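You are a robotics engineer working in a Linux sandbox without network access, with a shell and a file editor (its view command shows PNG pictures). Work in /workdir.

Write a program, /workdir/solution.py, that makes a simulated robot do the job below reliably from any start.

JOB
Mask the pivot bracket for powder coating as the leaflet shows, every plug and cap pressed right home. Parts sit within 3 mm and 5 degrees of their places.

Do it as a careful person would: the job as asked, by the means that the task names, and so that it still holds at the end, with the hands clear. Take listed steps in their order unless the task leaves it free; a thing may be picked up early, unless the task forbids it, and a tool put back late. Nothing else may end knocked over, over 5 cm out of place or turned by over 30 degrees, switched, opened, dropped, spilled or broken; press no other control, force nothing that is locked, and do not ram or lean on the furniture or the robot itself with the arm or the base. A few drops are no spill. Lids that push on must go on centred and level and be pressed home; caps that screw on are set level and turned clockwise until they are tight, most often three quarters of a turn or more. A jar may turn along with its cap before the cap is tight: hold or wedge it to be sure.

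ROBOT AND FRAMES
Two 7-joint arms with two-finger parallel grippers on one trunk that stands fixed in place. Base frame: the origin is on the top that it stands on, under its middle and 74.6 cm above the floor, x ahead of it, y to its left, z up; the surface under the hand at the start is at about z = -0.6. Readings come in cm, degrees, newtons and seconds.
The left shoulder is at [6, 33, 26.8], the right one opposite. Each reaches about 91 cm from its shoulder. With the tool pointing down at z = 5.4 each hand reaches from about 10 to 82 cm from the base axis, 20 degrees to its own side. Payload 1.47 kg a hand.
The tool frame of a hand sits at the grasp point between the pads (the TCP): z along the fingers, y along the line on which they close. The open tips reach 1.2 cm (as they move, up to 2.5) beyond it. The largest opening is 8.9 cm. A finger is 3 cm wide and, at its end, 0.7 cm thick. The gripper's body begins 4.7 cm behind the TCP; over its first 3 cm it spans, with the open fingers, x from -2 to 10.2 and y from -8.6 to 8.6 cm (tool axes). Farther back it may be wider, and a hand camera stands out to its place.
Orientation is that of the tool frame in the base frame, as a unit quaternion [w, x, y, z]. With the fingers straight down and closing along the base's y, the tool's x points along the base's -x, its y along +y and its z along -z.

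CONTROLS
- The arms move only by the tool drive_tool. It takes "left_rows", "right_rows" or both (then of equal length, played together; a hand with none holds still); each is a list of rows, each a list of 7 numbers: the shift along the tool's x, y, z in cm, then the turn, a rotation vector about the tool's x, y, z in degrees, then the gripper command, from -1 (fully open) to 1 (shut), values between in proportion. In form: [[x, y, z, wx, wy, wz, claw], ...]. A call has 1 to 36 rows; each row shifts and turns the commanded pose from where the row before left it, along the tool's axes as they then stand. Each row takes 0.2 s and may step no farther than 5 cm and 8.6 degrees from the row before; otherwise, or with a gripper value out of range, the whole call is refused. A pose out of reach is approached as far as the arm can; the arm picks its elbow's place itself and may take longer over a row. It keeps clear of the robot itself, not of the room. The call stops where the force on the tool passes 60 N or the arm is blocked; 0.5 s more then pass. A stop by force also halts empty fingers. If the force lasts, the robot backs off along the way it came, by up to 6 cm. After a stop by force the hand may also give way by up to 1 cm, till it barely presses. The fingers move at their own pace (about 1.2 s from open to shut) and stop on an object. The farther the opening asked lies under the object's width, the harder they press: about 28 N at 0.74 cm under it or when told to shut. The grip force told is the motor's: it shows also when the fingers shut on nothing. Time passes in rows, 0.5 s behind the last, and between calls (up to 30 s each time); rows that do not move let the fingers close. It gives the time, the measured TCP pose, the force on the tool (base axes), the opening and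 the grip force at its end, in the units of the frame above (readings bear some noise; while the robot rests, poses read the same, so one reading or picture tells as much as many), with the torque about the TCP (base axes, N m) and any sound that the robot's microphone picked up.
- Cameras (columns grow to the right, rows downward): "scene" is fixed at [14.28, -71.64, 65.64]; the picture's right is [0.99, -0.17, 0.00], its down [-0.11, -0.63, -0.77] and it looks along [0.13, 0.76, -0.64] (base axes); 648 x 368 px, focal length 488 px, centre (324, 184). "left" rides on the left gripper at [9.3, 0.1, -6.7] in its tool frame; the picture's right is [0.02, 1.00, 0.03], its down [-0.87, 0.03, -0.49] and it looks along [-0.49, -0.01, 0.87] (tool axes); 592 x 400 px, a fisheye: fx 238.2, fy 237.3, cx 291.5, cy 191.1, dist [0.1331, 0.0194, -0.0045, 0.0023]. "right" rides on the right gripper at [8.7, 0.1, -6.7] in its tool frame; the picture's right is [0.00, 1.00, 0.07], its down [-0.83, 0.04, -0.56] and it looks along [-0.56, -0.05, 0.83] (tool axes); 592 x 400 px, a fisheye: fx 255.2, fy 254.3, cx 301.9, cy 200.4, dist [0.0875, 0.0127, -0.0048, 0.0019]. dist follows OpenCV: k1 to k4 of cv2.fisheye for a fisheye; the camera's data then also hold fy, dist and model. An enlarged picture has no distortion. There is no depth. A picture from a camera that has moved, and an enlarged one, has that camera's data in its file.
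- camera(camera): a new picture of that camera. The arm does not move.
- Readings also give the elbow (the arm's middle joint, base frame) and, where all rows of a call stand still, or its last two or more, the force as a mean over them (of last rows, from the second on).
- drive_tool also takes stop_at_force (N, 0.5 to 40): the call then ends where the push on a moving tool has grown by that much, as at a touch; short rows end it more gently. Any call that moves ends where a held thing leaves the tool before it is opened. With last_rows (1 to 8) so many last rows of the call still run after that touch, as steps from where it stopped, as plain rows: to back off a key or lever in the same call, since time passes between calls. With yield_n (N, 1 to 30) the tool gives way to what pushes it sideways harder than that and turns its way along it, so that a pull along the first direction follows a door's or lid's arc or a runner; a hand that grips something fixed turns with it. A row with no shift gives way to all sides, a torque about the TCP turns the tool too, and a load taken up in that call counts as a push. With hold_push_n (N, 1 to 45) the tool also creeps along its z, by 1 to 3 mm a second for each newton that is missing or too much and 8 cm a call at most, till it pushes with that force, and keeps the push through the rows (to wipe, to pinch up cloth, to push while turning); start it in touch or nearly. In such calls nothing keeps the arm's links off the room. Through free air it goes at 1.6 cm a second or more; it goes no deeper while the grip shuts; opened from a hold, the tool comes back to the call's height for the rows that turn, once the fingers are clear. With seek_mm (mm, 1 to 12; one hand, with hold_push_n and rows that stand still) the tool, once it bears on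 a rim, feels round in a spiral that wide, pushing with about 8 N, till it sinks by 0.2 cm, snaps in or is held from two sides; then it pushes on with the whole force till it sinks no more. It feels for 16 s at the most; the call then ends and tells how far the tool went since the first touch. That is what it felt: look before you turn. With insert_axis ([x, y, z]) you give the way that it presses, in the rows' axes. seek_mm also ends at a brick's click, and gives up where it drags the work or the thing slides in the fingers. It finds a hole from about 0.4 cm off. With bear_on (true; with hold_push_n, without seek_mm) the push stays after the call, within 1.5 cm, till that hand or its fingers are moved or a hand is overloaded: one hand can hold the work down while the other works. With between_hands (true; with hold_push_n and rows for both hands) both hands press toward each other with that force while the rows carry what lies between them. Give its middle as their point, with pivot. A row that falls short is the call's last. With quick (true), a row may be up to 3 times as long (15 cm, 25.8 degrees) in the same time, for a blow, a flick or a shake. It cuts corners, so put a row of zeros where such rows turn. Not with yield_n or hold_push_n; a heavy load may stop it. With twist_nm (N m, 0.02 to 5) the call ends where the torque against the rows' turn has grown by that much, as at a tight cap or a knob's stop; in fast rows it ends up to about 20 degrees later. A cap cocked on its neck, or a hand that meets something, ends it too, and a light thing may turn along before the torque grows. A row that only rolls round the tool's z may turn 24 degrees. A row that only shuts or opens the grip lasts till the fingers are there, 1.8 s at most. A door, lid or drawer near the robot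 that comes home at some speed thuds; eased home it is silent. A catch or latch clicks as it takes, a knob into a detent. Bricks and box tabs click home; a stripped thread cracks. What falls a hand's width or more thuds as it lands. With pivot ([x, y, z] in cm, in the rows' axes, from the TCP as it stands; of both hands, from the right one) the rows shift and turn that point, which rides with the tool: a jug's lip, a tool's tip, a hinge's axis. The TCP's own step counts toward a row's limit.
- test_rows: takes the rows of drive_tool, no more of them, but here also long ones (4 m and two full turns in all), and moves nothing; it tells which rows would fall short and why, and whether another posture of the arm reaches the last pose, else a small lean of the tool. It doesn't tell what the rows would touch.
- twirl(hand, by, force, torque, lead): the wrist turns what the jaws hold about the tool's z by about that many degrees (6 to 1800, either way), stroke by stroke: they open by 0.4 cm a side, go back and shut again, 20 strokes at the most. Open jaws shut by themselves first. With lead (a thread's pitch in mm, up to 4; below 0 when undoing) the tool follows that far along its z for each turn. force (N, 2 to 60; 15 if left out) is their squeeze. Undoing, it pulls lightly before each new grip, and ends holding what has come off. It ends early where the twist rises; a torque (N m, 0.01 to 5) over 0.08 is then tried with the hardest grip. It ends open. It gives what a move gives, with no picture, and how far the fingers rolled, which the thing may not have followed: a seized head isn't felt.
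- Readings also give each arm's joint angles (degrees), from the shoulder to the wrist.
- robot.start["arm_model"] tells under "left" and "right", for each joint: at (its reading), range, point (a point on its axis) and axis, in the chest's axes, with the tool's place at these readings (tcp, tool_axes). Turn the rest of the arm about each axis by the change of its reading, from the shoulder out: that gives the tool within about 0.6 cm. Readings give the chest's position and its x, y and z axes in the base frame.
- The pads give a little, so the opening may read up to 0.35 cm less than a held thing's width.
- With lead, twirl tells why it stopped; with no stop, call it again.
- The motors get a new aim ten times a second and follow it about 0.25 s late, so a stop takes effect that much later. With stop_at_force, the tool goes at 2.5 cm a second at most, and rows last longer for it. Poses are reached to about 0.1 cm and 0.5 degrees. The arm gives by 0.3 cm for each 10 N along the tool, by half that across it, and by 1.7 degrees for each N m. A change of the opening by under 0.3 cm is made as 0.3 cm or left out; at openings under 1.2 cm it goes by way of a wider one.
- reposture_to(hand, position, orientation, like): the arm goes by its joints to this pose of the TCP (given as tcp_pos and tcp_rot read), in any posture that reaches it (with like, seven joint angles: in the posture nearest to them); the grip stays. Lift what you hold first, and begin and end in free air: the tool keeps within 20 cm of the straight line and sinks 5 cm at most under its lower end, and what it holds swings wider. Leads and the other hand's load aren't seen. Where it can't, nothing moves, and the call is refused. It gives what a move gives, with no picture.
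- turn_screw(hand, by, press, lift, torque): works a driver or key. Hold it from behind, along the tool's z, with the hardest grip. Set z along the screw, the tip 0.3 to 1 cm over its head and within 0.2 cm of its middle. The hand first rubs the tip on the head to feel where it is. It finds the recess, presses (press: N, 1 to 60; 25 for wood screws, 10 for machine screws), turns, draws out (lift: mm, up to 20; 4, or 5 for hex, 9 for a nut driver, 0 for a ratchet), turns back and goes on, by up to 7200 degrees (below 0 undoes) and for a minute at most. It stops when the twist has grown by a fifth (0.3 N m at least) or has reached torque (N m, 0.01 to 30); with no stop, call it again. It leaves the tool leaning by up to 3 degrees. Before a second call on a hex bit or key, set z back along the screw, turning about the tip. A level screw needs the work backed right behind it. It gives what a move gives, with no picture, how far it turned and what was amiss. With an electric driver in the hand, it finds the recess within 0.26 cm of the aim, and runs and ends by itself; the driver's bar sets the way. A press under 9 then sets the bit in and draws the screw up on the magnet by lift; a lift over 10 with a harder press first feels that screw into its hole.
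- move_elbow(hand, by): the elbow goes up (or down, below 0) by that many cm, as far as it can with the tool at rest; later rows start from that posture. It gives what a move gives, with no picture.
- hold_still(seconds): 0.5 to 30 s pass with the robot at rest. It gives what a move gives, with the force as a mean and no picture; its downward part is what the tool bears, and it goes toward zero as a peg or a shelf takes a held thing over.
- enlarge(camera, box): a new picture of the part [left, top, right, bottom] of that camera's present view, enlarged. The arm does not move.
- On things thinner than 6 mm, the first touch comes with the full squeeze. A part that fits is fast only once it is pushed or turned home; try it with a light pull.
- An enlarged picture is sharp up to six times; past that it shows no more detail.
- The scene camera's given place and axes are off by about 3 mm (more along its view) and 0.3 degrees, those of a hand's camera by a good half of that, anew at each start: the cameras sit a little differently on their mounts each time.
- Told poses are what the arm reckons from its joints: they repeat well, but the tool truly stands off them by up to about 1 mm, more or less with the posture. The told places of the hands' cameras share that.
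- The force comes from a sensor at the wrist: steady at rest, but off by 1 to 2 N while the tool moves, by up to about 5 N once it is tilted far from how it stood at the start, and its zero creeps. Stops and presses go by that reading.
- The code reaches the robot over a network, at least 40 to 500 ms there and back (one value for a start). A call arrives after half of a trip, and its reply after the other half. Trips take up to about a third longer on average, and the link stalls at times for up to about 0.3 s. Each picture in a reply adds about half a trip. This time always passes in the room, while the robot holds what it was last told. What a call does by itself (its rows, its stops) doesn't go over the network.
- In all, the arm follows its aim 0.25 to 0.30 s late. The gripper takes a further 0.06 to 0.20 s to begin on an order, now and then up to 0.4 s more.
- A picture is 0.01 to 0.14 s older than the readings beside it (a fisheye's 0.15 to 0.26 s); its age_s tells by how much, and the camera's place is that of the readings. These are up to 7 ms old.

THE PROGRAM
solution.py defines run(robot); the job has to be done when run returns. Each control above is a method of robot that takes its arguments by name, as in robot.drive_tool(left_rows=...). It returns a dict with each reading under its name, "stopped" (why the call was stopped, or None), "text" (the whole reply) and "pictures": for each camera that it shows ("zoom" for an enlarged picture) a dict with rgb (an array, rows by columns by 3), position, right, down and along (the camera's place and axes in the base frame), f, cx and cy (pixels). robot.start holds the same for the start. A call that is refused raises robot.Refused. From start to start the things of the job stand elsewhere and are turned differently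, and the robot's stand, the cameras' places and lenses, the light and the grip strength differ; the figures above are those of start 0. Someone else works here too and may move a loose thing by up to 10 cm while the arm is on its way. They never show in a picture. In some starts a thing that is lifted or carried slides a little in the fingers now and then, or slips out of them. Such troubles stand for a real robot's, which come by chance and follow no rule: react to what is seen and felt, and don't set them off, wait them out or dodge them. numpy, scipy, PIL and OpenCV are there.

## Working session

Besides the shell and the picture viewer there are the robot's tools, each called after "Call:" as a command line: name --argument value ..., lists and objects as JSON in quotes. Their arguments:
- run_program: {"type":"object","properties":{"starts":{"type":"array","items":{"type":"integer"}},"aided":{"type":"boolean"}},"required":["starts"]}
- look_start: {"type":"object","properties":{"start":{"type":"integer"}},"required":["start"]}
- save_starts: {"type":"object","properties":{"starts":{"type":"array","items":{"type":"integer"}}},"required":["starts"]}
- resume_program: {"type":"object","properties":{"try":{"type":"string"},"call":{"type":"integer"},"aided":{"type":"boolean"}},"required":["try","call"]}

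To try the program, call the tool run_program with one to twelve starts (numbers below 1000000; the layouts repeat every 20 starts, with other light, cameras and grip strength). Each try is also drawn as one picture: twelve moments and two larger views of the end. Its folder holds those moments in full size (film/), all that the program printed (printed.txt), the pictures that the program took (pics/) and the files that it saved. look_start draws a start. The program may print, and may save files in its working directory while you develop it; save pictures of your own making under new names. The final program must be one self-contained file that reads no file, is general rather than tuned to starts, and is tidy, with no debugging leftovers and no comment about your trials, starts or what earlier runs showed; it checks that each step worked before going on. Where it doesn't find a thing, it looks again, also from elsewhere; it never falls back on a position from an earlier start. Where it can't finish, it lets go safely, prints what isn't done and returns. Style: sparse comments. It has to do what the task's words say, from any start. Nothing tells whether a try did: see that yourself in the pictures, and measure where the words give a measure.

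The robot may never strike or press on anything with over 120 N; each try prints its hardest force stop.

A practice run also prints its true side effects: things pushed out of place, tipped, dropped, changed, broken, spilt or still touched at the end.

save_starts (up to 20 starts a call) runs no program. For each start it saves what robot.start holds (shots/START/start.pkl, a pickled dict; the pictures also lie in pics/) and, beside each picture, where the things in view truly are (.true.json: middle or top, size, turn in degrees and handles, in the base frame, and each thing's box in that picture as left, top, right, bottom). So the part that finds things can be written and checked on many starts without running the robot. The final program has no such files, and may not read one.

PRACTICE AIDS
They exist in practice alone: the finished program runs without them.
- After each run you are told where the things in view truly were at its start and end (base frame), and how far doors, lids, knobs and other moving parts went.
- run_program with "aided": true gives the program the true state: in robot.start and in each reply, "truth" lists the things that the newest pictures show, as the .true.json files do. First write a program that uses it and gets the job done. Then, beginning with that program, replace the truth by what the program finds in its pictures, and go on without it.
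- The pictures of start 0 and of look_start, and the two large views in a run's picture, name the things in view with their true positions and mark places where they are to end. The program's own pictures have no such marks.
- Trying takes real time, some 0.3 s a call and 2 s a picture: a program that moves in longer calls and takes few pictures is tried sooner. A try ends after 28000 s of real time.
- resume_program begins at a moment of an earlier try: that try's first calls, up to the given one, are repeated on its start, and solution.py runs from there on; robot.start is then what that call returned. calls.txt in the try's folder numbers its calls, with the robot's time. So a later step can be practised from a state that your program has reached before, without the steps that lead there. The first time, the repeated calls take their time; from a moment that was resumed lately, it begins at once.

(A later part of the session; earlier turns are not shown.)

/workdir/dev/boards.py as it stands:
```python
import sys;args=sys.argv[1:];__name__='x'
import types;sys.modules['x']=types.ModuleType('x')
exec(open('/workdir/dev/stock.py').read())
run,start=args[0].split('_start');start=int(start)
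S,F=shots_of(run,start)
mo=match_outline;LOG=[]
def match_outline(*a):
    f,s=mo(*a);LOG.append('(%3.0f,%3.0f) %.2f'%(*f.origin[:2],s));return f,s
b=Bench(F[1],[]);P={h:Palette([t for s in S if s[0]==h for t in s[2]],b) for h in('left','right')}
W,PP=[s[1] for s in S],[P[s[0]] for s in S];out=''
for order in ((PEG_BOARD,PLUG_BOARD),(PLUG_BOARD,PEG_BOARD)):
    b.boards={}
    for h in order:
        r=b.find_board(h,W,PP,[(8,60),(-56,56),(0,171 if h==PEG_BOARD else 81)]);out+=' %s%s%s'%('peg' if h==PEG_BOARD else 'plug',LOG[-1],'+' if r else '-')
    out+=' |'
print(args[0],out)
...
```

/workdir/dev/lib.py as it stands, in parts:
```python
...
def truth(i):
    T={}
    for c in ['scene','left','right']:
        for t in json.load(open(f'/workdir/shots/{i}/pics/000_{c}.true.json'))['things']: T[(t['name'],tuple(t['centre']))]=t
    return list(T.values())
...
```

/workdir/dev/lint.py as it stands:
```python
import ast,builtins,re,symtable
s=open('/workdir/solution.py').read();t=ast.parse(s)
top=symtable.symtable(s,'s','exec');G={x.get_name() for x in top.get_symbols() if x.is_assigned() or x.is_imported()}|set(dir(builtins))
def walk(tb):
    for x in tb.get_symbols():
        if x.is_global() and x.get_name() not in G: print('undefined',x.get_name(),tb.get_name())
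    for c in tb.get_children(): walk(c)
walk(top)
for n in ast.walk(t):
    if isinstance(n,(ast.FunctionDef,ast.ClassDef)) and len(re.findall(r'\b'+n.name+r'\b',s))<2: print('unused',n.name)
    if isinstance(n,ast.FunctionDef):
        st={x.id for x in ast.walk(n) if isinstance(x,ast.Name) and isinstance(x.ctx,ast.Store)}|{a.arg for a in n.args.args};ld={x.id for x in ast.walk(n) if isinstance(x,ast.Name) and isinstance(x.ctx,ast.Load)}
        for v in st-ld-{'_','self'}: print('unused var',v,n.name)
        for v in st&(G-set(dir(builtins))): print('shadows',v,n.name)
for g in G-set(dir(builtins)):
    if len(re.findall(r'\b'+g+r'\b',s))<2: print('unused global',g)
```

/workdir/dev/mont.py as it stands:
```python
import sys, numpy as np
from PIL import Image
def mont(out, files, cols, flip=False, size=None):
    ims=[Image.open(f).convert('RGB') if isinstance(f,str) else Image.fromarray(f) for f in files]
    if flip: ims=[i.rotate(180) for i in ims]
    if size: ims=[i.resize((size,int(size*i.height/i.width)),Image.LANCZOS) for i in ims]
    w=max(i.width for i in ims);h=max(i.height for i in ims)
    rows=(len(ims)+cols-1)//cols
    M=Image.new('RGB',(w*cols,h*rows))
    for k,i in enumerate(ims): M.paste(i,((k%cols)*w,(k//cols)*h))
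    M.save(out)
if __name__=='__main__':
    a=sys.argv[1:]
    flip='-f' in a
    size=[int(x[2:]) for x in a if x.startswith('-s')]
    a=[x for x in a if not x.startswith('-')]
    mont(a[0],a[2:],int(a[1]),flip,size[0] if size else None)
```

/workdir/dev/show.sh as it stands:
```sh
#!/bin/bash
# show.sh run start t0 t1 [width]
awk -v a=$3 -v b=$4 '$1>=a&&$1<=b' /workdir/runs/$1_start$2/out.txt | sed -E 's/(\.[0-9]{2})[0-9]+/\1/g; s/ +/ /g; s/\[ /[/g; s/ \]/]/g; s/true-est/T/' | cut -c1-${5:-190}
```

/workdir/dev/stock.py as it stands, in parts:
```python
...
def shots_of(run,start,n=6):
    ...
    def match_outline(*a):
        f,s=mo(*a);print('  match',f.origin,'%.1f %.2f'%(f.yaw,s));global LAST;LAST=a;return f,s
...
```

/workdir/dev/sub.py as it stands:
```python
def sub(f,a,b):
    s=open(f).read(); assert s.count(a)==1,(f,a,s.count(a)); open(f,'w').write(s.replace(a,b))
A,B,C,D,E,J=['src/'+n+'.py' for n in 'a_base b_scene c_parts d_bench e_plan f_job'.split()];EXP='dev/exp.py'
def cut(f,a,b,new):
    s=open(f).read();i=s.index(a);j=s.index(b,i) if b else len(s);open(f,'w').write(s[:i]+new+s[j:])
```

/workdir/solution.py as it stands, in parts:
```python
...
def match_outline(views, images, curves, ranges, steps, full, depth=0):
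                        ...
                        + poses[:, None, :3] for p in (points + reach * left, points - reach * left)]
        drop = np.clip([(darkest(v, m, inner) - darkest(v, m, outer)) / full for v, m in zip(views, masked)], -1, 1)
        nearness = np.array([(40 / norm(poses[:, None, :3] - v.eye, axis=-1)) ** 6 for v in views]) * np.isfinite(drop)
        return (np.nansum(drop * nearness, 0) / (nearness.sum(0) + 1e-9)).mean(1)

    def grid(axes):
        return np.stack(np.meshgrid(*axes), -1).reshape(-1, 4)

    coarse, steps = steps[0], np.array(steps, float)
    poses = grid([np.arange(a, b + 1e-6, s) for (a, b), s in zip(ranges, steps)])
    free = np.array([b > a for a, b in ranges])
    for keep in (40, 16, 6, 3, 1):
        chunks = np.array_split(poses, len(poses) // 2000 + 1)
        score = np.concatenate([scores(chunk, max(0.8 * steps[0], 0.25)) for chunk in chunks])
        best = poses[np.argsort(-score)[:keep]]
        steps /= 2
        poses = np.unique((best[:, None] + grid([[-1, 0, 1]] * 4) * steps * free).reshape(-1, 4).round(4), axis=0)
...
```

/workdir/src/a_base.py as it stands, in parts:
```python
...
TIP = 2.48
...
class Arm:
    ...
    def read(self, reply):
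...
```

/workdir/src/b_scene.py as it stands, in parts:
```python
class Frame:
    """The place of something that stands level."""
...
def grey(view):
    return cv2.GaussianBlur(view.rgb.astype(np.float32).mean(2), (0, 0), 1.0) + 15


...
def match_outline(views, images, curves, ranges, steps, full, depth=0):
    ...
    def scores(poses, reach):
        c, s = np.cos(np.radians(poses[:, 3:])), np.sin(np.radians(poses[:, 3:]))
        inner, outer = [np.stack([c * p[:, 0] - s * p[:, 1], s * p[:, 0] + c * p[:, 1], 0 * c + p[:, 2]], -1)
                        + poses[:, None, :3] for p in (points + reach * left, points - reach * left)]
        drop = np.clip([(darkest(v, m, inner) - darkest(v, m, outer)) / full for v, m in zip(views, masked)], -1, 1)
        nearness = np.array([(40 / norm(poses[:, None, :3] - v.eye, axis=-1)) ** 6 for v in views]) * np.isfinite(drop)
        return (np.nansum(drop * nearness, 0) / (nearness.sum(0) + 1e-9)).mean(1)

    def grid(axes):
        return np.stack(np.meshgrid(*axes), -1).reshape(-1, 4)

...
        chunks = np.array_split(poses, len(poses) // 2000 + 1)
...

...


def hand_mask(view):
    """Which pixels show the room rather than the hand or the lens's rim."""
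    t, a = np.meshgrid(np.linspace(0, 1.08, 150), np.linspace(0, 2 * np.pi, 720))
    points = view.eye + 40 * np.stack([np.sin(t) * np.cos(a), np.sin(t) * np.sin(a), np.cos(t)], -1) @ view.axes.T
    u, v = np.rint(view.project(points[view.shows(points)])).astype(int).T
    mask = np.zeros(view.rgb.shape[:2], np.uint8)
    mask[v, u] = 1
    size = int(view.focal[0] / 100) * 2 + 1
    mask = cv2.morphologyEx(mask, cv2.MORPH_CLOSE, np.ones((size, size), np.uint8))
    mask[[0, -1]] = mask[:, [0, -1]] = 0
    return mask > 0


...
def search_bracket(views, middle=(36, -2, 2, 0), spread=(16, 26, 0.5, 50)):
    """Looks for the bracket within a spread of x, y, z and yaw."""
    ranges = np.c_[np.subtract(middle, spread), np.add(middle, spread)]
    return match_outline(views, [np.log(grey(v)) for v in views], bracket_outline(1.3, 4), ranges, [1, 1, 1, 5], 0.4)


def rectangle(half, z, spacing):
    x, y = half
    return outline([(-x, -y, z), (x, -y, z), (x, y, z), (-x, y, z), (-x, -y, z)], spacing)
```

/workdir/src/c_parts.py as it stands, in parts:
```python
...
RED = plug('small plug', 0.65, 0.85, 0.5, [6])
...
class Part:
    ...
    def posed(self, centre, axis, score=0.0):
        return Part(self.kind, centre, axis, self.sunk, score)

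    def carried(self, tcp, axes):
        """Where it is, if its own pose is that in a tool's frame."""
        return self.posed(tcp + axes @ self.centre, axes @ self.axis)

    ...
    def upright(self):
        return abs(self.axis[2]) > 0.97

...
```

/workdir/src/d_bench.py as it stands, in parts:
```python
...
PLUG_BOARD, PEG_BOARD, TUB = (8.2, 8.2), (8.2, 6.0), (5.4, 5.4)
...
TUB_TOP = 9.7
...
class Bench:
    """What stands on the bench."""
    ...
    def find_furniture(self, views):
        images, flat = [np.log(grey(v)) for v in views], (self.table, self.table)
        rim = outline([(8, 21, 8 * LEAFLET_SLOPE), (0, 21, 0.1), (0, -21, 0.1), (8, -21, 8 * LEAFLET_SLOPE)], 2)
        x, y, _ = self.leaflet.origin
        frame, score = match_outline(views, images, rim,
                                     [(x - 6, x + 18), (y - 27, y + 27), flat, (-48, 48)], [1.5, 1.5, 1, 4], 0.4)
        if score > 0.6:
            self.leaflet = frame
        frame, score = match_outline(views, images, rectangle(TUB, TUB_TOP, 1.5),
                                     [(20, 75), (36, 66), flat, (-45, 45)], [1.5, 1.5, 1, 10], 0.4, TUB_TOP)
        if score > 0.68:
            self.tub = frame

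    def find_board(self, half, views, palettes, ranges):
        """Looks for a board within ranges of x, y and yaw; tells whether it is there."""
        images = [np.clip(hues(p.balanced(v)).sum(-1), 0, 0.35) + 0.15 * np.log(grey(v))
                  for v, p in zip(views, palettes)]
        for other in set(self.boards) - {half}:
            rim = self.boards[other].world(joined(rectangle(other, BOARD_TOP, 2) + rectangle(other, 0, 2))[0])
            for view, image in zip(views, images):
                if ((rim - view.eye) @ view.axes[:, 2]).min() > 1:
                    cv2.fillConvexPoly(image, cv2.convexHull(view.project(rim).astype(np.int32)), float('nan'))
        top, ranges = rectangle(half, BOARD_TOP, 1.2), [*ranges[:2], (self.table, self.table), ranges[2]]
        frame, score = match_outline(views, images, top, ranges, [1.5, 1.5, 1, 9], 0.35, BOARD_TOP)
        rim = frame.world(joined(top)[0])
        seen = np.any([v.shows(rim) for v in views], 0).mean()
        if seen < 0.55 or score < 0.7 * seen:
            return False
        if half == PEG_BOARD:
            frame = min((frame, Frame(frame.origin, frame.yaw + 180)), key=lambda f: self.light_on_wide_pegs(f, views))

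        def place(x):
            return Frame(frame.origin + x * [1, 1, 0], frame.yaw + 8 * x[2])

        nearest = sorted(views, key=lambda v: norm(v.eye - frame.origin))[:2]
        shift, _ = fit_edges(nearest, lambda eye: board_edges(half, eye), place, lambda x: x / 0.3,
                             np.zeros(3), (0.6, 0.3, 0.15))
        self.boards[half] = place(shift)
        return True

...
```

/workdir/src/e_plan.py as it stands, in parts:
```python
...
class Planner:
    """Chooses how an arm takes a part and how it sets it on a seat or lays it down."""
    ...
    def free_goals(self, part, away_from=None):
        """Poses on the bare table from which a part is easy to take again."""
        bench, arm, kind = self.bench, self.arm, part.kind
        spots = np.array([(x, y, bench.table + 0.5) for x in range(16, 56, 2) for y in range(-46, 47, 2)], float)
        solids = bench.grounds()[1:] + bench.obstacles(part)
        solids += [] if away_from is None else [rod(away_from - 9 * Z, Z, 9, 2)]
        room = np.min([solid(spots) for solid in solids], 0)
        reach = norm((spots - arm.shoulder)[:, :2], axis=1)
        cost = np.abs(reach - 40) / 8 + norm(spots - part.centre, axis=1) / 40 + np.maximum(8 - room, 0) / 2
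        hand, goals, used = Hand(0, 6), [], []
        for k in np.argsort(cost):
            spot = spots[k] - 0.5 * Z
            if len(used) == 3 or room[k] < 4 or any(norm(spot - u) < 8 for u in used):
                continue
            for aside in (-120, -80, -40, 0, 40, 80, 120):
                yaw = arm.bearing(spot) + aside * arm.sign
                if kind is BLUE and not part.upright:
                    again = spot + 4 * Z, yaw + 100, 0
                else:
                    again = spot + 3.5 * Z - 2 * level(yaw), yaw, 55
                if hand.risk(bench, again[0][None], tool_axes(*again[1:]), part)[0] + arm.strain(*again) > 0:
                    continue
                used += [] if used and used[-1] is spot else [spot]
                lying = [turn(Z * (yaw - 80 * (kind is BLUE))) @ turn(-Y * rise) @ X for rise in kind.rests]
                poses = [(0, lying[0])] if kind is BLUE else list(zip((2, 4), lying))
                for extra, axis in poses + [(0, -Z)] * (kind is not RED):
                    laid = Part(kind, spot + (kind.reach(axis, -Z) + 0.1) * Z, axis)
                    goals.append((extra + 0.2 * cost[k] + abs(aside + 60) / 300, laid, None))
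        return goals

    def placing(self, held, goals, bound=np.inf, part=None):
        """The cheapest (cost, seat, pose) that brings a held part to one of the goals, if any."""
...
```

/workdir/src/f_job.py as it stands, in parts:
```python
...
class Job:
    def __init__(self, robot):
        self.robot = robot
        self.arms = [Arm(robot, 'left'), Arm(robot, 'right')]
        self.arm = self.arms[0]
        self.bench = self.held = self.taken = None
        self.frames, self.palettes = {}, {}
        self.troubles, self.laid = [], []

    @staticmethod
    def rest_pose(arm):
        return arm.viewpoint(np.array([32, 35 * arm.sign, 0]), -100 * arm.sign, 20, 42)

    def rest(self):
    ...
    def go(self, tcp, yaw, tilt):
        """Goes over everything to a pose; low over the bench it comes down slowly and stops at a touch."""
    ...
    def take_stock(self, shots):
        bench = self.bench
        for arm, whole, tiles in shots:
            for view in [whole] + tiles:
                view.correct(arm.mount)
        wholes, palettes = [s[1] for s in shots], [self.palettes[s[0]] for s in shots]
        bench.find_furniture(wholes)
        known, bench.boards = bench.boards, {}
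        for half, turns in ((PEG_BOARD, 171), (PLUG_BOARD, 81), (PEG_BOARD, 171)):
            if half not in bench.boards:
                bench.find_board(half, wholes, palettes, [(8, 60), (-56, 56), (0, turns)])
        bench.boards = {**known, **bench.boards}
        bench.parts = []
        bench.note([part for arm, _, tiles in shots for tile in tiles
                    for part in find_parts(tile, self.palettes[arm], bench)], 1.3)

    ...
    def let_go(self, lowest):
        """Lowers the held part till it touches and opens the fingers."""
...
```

```bash
cd /workdir && python3 - <<'EOF'
exec(open('/workdir/dev/sub.py').read())
s=open(B).read()
a=s.index('    coarse, steps = steps[0]');b=s.index('def hand_mask')
s=s[:a]+'''    def ranked(poses, step):
        chunks = np.array_split(poses, len(poses) // 2000 + 1)
        return poses[np.argsort(-np.concatenate([scores(chunk, max(0.8 * step, 0.25)) for chunk in chunks]))]

    coarse = ranked(grid([np.arange(a, b + 1e-6, s) for (a, b), s in zip(ranges, steps)]), steps[0])
    around, found = grid([[-1, 0, 1]] * 4) * steps * [b > a for a, b in ranges], []
    while len(coarse) and len(found) < 3:
        near = norm((coarse - coarse[0])[:, :2], axis=1) < 9
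        best, coarse = coarse[near], coarse[~near]
        for keep, share in ((40, 1 / 2), (16, 1 / 4), (6, 1 / 8), (3, 1 / 16)):
            poses = (best[:keep, None] + share * around).reshape(-1, 4)
            best = ranked(np.unique(poses.round(4), axis=0), share * steps[0])
        found.append((Frame(best[0, :3], best[0, 3]), scores(best[:1], 0.5 * steps[0])[0]))
    return max(found, key=lambda f: f[1])


'''+s[b:]
open(B,'w').write(s)
EOF
cat >> dev/boards.py <<'EOF'
b.find_furniture(W);print(args[0],'   leaflet, tub',LOG[-2:])
EOF
time (ls -d runs/0{40,48}_start* | xargs -n1 basename | xargs -P2 -n1 python3 dev/boards.py 2>&1 | sort); python3 - <<'EOF'
exec(open('/workdir/dev/lib.py').read())
for i in range(20): print(i,[(t['centre'],t['yaw']) for t in truth(i) if 'tub' in t['name']],end='; ')
EOF
```

```text
040_start12    leaflet, tub ['( 53,-13) 0.98', '( 59, 52) 0.92']
040_start12  peg( 38,-37) 0.97+ plug( 21, 17) 0.84+ | plug( 21, 17) 0.84+ peg( 38,-37) 0.97+ |
040_start55    leaflet, tub ['( 54,-13) 0.87', '( 52, 48) 0.94']
040_start55  peg( 38,-39) 0.96+ plug( 29, 13) 0.93+ | plug( 29, 13) 0.93+ peg( 38,-39) 0.96+ |
040_start60    leaflet, tub ['( 51, -1) 0.93', '( 62, 58) 0.89']
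040_start60  peg( 26,-26) 0.97+ plug( 26, 30) 0.97+ | plug( 26, 30) 0.97+ peg( 26,-26) 0.97+ |
040_start61    leaflet, tub ['( 56,  3) 0.94', '( 65, 46) 0.64']
040_start61  peg( 31,-41) 0.98+ plug( 24, 15) 0.90+ | plug( 24, 15) 0.90+ peg( 31,-41) 0.98+ |
040_start62    leaflet, tub ['( 49,-13) 0.92', '( 65, 51) 0.95']
040_start62  peg( 27,-33) 0.95+ plug( 35, 27) 1.00+ | plug( 35, 27) 1.00+ peg( 27,-33) 0.95+ |
040_start63    leaflet, tub ['( 49,-11) 0.97', '( 73, 45) 0.88']
040_start63  peg( 19,-21) 0.99+ plug( 35, 29) 0.97+ | plug( 35, 29) 0.97+ peg( 19,-21) 0.99+ |
048_start12    leaflet, tub ['( 53,-13) 0.95', '( 59, 52) 0.93']
048_start12  peg( 38,-37) 0.98+ plug( 20, 17) 0.85+ | plug( 20, 17) 0.85+ peg( 38,-37) 0.98+ |
048_start64    leaflet, tub ['( 51,-21) 0.96', '( 64, 38) 0.87']
048_start64  peg( 26,-42) 0.91+ plug( 22, 12) 0.96+ | plug( 22, 12) 0.96+ peg( 26,-42) 0.91+ |
048_start65    leaflet, tub ['( 51, -5) 0.92', '( 72, 35) 0.72']
048_start65  peg( 24,-37) 0.97+ plug( 38, 20) 0.93+ | plug( 38, 20) 0.93+ peg( 24,-37) 0.97+ |
048_start66    leaflet, tub ['( 52,  4) 0.86', '( 73, 38) 0.82']
048_start66  peg( 19,-20) 0.97+ plug( 29, 22) 0.96+ | plug( 29, 22) 0.96+ peg( 19,-20) 0.97+ |
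048_start67    leaflet, tub ['( 60, -8) 0.90', '( 56, 50) 0.98']
048_start67  peg( 39,-37) 0.82+ plug( 20, 14) 0.98+ | plug( 20, 14) 0.98+ peg( 39,-37) 0.82+ |
048_start68    leaflet, tub ['( 54, -2) 0.89', '( 52, 55) 0.74']
048_start68  peg( 40,-30) 0.99+ plug( 30, 31) 0.89+ | plug( 30, 31) 0.89+ peg( 40,-30) 0.99+ |
048_start69    leaflet, tub ['( 51, -1) 0.94', '( 38, 51) 0.82']
048_start69  peg( 42,-40) 1.00+ plug( 22, 22) 0.97+ | plug( 22, 22) 0.97+ peg( 42,-40) 1.00+ |
048_start70    leaflet, tub ['( 53,-12) 0.97', '( 73, 41) 0.96']
048_start70  peg( 38,-34) 0.87+ plug( 35, 25) 0.73+ | plug( 35, 25) 0.73+ peg( 38,-34) 0.87+ |
048_start71    leaflet, tub ['( 47,  4) 0.93', '( 60, 52) 0.80']
048_start71  peg( 23,-27) 0.96+ plug( 29, 36) 0.95+ | plug( 29, 36) 0.95+ peg( 23,-27) 0.96+ |
048_start72    leaflet, tub ['( 53,-13) 0.93', '( 59, 52) 0.91']
048_start72  peg( 38,-37) 0.96+ plug( 21, 17) 0.98+ | plug( 21, 17) 0.98+ peg( 38,-37) 0.96+ |
0 []; 1 []; 2 []; 3 []; 4 []; 5 []; 6 []; 7 []; 8 []; 9 []; 10 []; 11 []; 12 []; 13 []; 14 []; 15 []; 16 [([65.6, 55.2, 4.6], -85.0)]; 17 []; 18 []; 19 []; 
real	2m35.532s
user	4m33.602s
sys	0m30.658s
```

```bash
cd /workdir && grep -h "stock" runs/0*_start{1,41}/out.txt | cut -c1-200 | tail -3; python3 - <<'EOF'
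exec(open('/workdir/dev/sub.py').read())
sub(J,'''        for half, turns in ((PEG_BOARD, 171), (PLUG_BOARD, 81), (PEG_BOARD, 171)):
            if half not in bench.boards:
                bench.find_board(half, wholes, palettes, [(8, 60), (-56, 56), (0, turns)])
''','''        for half, turns in ((PLUG_BOARD, 81), (PEG_BOARD, 171)):
            bench.find_board(half, wholes, palettes, [(8, 60), (-56, 56), (0, turns)])
''')
sub(D,'score < 0.7 * seen','score < 0.68 * seen')
EOF
cat > dev/tub.py <<'EOF'
import sys;args=sys.argv[1:];__name__='x'
import types;sys.modules['x']=types.ModuleType('x')
exec(open('/workdir/dev/stock.py').read())
run,start=args[0].split('_start');start=int(start)
S,F=shots_of(run,start)
import builtins
def max(*a,**k):
    if 'key' in k and isinstance(a[0],list) and isinstance(a[0][0][0],Frame): LOG.append(' '.join('(%3.0f,%3.0f) %.2f'%(*f.origin[:2],s) for f,s in a[0]))
    return builtins.max(*a,**k)
LOG=[]
b=Bench(F[1],[]);W=[s[1] for s in S]
match_outline(W,[np.log(grey(v)) for v in W],rectangle(TUB, TUB_TOP, 1.5),[(20, 80), (30, 66), (b.table,)*2, (-45, 45)], [1.5, 1.5, 1, 10], 0.4, TUB_TOP)
search_bracket(W[:3])
print(args[0],' | '.join(LOG))
EOF
ls -d runs/0{40,48}_start* | xargs -n1 basename | xargs -P2 -n1 python3 dev/tub.py 2>&1 | sort
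```

```text
  73 stock (<F [24.03 14.31 -0.17] 51.8> <F [ 30.88 -41.19  -0.17] 90.6>) <F [56.14  3.52 -0.17] -1.2> None [3, 1, 5, 4, 2] 10s
 100 stock (<F [24.2  14.37 -0.14] 51.4> <F [ 30.95 -41.04  -0.14] 270.6>) <F [56.15  3.42 -0.14] -1.8> <F [64.62 45.94 -0.14] -23.1> [2, 1, 5, 4, 2] 13s
040_start12 ( 59, 52) 0.92 ( 77, 49) 0.48 ( 69, 57) 0.31 | ( 39, -5) 1.00 ( 40,-14) 0.51 ( 37,  4) 0.41
040_start55 ( 52, 48) 0.94 ( 67, 63) 0.42 ( 35, 65) 0.33 | ( 38,-11) 0.86 ( 36, -1) 0.44 ( 36, -2) 0.50
040_start60 ( 62, 58) 0.89 ( 29, 30) 0.39 ( 47, 62) 0.25 | ( 36,  1) 1.00 ( 36, 11) 0.47 ( 37, -9) 0.51
040_start61 ( 65, 46) 0.64 ( 47, 64) 0.46 ( 71, 54) 0.24 | ( 41,-12) 0.81 ( 40, -3) 0.50 ( 42,-21) 0.38
040_start62 ( 65, 51) 0.95 ( 33, 29) 0.51 ( 51, 66) 0.38 | ( 36, -2) 1.00 ( 36,-11) 0.45 ( 37,  8) 0.51
040_start63 ( 73, 45) 0.88 ( 33, 31) 0.39 ( 55, 59) 0.32 | ( 36,  2) 1.00 ( 35, -8) 0.47 ( 38, 11) 0.47
048_start12 ( 59, 52) 0.93 ( 77, 49) 0.45 ( 69, 57) 0.35 | ( 39, -5) 1.00 ( 40,-15) 0.51 ( 38,  4) 0.43
048_start64 ( 64, 38) 0.87 ( 74, 40) 0.39 ( 21, 63) 0.41 | ( 36,-11) 0.73 ( 36, -1) 0.48 ( 35,  9) 0.27
048_start65 ( 72, 34) 0.81 ( 60, 63) 0.47 ( 22, 65) 0.31 | ( 36, -9) 0.94 ( 35,-19) 0.42 ( 38,  0) 0.48
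048_start66 ( 73, 38) 0.82 ( 62, 66) 0.48 ( 70, 65) 0.47 | ( 37, -5) 1.00 ( 39,  4) 0.46 ( 36,-15) 0.49
048_start67 ( 56, 50) 0.98 ( 78, 49) 0.50 ( 26, 66) 0.42 | ( 41, -7) 0.96 ( 40,  2) 0.49 ( 43,-17) 0.53
048_start68 ( 52, 55) 0.74 ( 30, 29) 0.49 ( 59, 62) 0.54 | ( 37, -0) 1.00 ( 39, -9) 0.46 ( 34,  9) 0.45
048_start69 ( 38, 51) 0.82 ( 53, 52) 0.36 ( 43, 67) 0.31 | ( 34, -7) 0.84 ( 38,-15) 0.40 ( 29,  1) 0.46
048_start70 ( 73, 41) 0.96 ( 69, 66) 0.44 ( 60, 62) 0.35 | ( 37, -4) 1.00 ( 38,  6) 0.51 ( 35,-13) 0.44
048_start71 ( 60, 52) 0.80 ( 28, 33) 0.39 ( 43, 62) 0.43 | ( 29,  2) 1.00 ( 29, -7) 0.52 ( 29, 12) 0.49
048_start72 ( 59, 52) 0.91 ( 78, 45) 0.45 ( 67, 58) 0.30 | ( 39, -5) 1.00 ( 40,-15) 0.50 ( 37,  4) 0.42
```

```bash
cd /workdir && python3 - <<'EOF'
exec(open('/workdir/dev/sub.py').read())
sub(D,'[(20, 75), (36, 66), flat','[(20, 80), (30, 66), flat')
sub(D,'''        if score > 0.68:
            self.tub''','''        if score > 0.62:
            self.tub''')
sub(E,'poses + [(0, -Z)] * (kind is not RED):','poses + [(9 * (kind is RED), -Z)]:')
sub(J,'''        arm = self.arm
        for _ in range(2):
            planner = Planner(arm, self.bench)
            placed = planner.placing(self.held, planner.free_goals(self.held.carried(arm.tcp, arm.axes), away_from))
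            if placed:
                tcp, yaw, tilt = placed[2]
                self.go(tcp + 3 * Z, yaw, tilt)
                return self.let_go(tcp - 0.4 * Z)
''','''        """Lays the held part on the bare table: in a pose in which it rests, or else with the hand upright."""
        arm = self.arm
        for held, play in [(self.held, 0.4)] * 2 + [(self.held.posed(TIP * Z, Z), 2)]:
            planner = Planner(arm, self.bench)
            placed = planner.placing(held, planner.free_goals(held.carried(arm.tcp, arm.axes), away_from))
            if placed:
                tcp, yaw, tilt = placed[2]
                self.go(tcp + 3 * Z, yaw, tilt)
                return self.let_go(tcp - play * Z)
''')
EOF
dev/show.sh 048 69 780 900 190 | grep -v "looked"; echo; dev/show.sh 048 72 815 930 190 | grep -v looked
```

```text
 781 plan seat <thin cap [41.85 -46.4 2.52] tilt 0 h -55 s0.97> -> (0.72 <H 1.3 2.2> ([41.27 -46.56 4.58] 15 0)) 5s
 805 picked [0.57 0. 2.03] lean -0 w 1.15 9.2 
 813 inspect < yaw 45 tilt 0 dheld [0. -0.04 -0.01] dlean 0.1 s0.78 dframe [-0.08 0.02 -0.02] w 1.15 8.6 
 818 push 10 0.54/4 0.47/10 lat [0.09 0.01 0.] 3N
 818 check dnose [0.1 0.02 0.02] dback [-0.05 0.02 0.02] s0.31 w 1.28 13.9
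 818 MISS in insert : the part has slid in the fingers | [35.53 -12.16 7.23] 45.00 0.06 [-29.8 -9.3 66.9 150.6 15. 33.6 -20.8] 1.28 13.9 ['insert', 'start_cap']
 836 laid <thin cap [50. -24.05 0.75] tilt 0 h 23 s0.00>
 844 FIT <thin cap [50. -24.05 0.75] tilt 0 h 23 s0.00>
 849 plan seat <thin cap [49.92 -24.13 0.72] tilt 0 h -160 s0.89> -> (0.27 <H 1.3 2.2> ([49.92 -24.13 2.42] 75 -10)) 2s
 866 picked [0.26 -0. 1.66] lean 10 w 1.11 9.5 
 875 inspect < yaw 195 tilt -10 dheld [-0. -0.03 -0.01] dlean 0.0 s0.75 dframe [-0.06 -0.01 -0.05] w 1.11 10.3 
 880 push 10 -0.02/0 lat [-0.06 0.03 0.01] 0N
 880 check dnose [0.08 0.02 -0.02] dback [-0.08 0.02 0.02] s0.75 w 1.28 13.6
 889 ! ['heard: snap'] F [3.3 -0.1 12.6]
 889 push 28 1.38/2 1.10/4 0.72/5 0.55/9 0.34/11 0.09/12 -0.05/12 lat [-0.04 -0. 0.01] 4N

 817 plan seat <thin cap [43.23 -40.92 2.26] tilt 0 h -144 s0.87> -> (0.43 <H 1.3 2.2> ([44.03 -40.92 4.31] 0 0)) 3s
 839 picked [-0.78 -0. 2.08] lean 0 w 1.15 8.5 
 851 inspect < yaw 165 tilt -0 dheld [0.1 -0.01 0.85] dlean -2.2 s0.59 dframe [-0.06 0. -0.02] w 1.28 12.8 
 857 inspect < yaw 165 tilt 2 dheld [0.04 0.01 0.05] dlean 2.1 s0.46 dframe [-0.02 0.02 -0.02] w 1.31 13.8 
 857 MISS in insert : the part has slid in the fingers | [38.79 -9.91 9.2] 165.0 2.19 [15.6 0.9 18.8 140.6 2.1 39.9 -132.1] 1.31 13.8 ['insert']
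 877 laid <thin cap [22.03 -8.07 0.62] tilt 0 h 34 s0.00>
 888 FIT <thin cap [41.57 -35.53 2.26] tilt 0 h 118 s0.89>
 892 plan seat <thin cap [41.53 -35.52 2.26] tilt 0 h -130 s0.84> -> (0.55 <H 1.3 2.2> ([42.22 -35.12 4.25] 30 10)) 3s
 916 picked [-1.17 0. 1.88] lean -10 w 1.22 9.8 
 929 inspect < yaw 180 tilt 10 dheld [-0.01 -0. -0.] dlean -0.1 s0.83 dframe [-0.05 0.01 -0.04] w 1.22 9.9 
```

```bash
cd /workdir && awk 'length>120' src/*.py; cat src/*.py > solution.py && python3 dev/lint.py | grep -v "shadows [xy] "; cat src/*.py dev/exp.py > solution.py; df -h /workdir | tail -1; rm -rf runs/04[1-7]_*/pics
```

```text
unused run
unused global run
/dev/vda        252G  3.9G   78G   5% /
```

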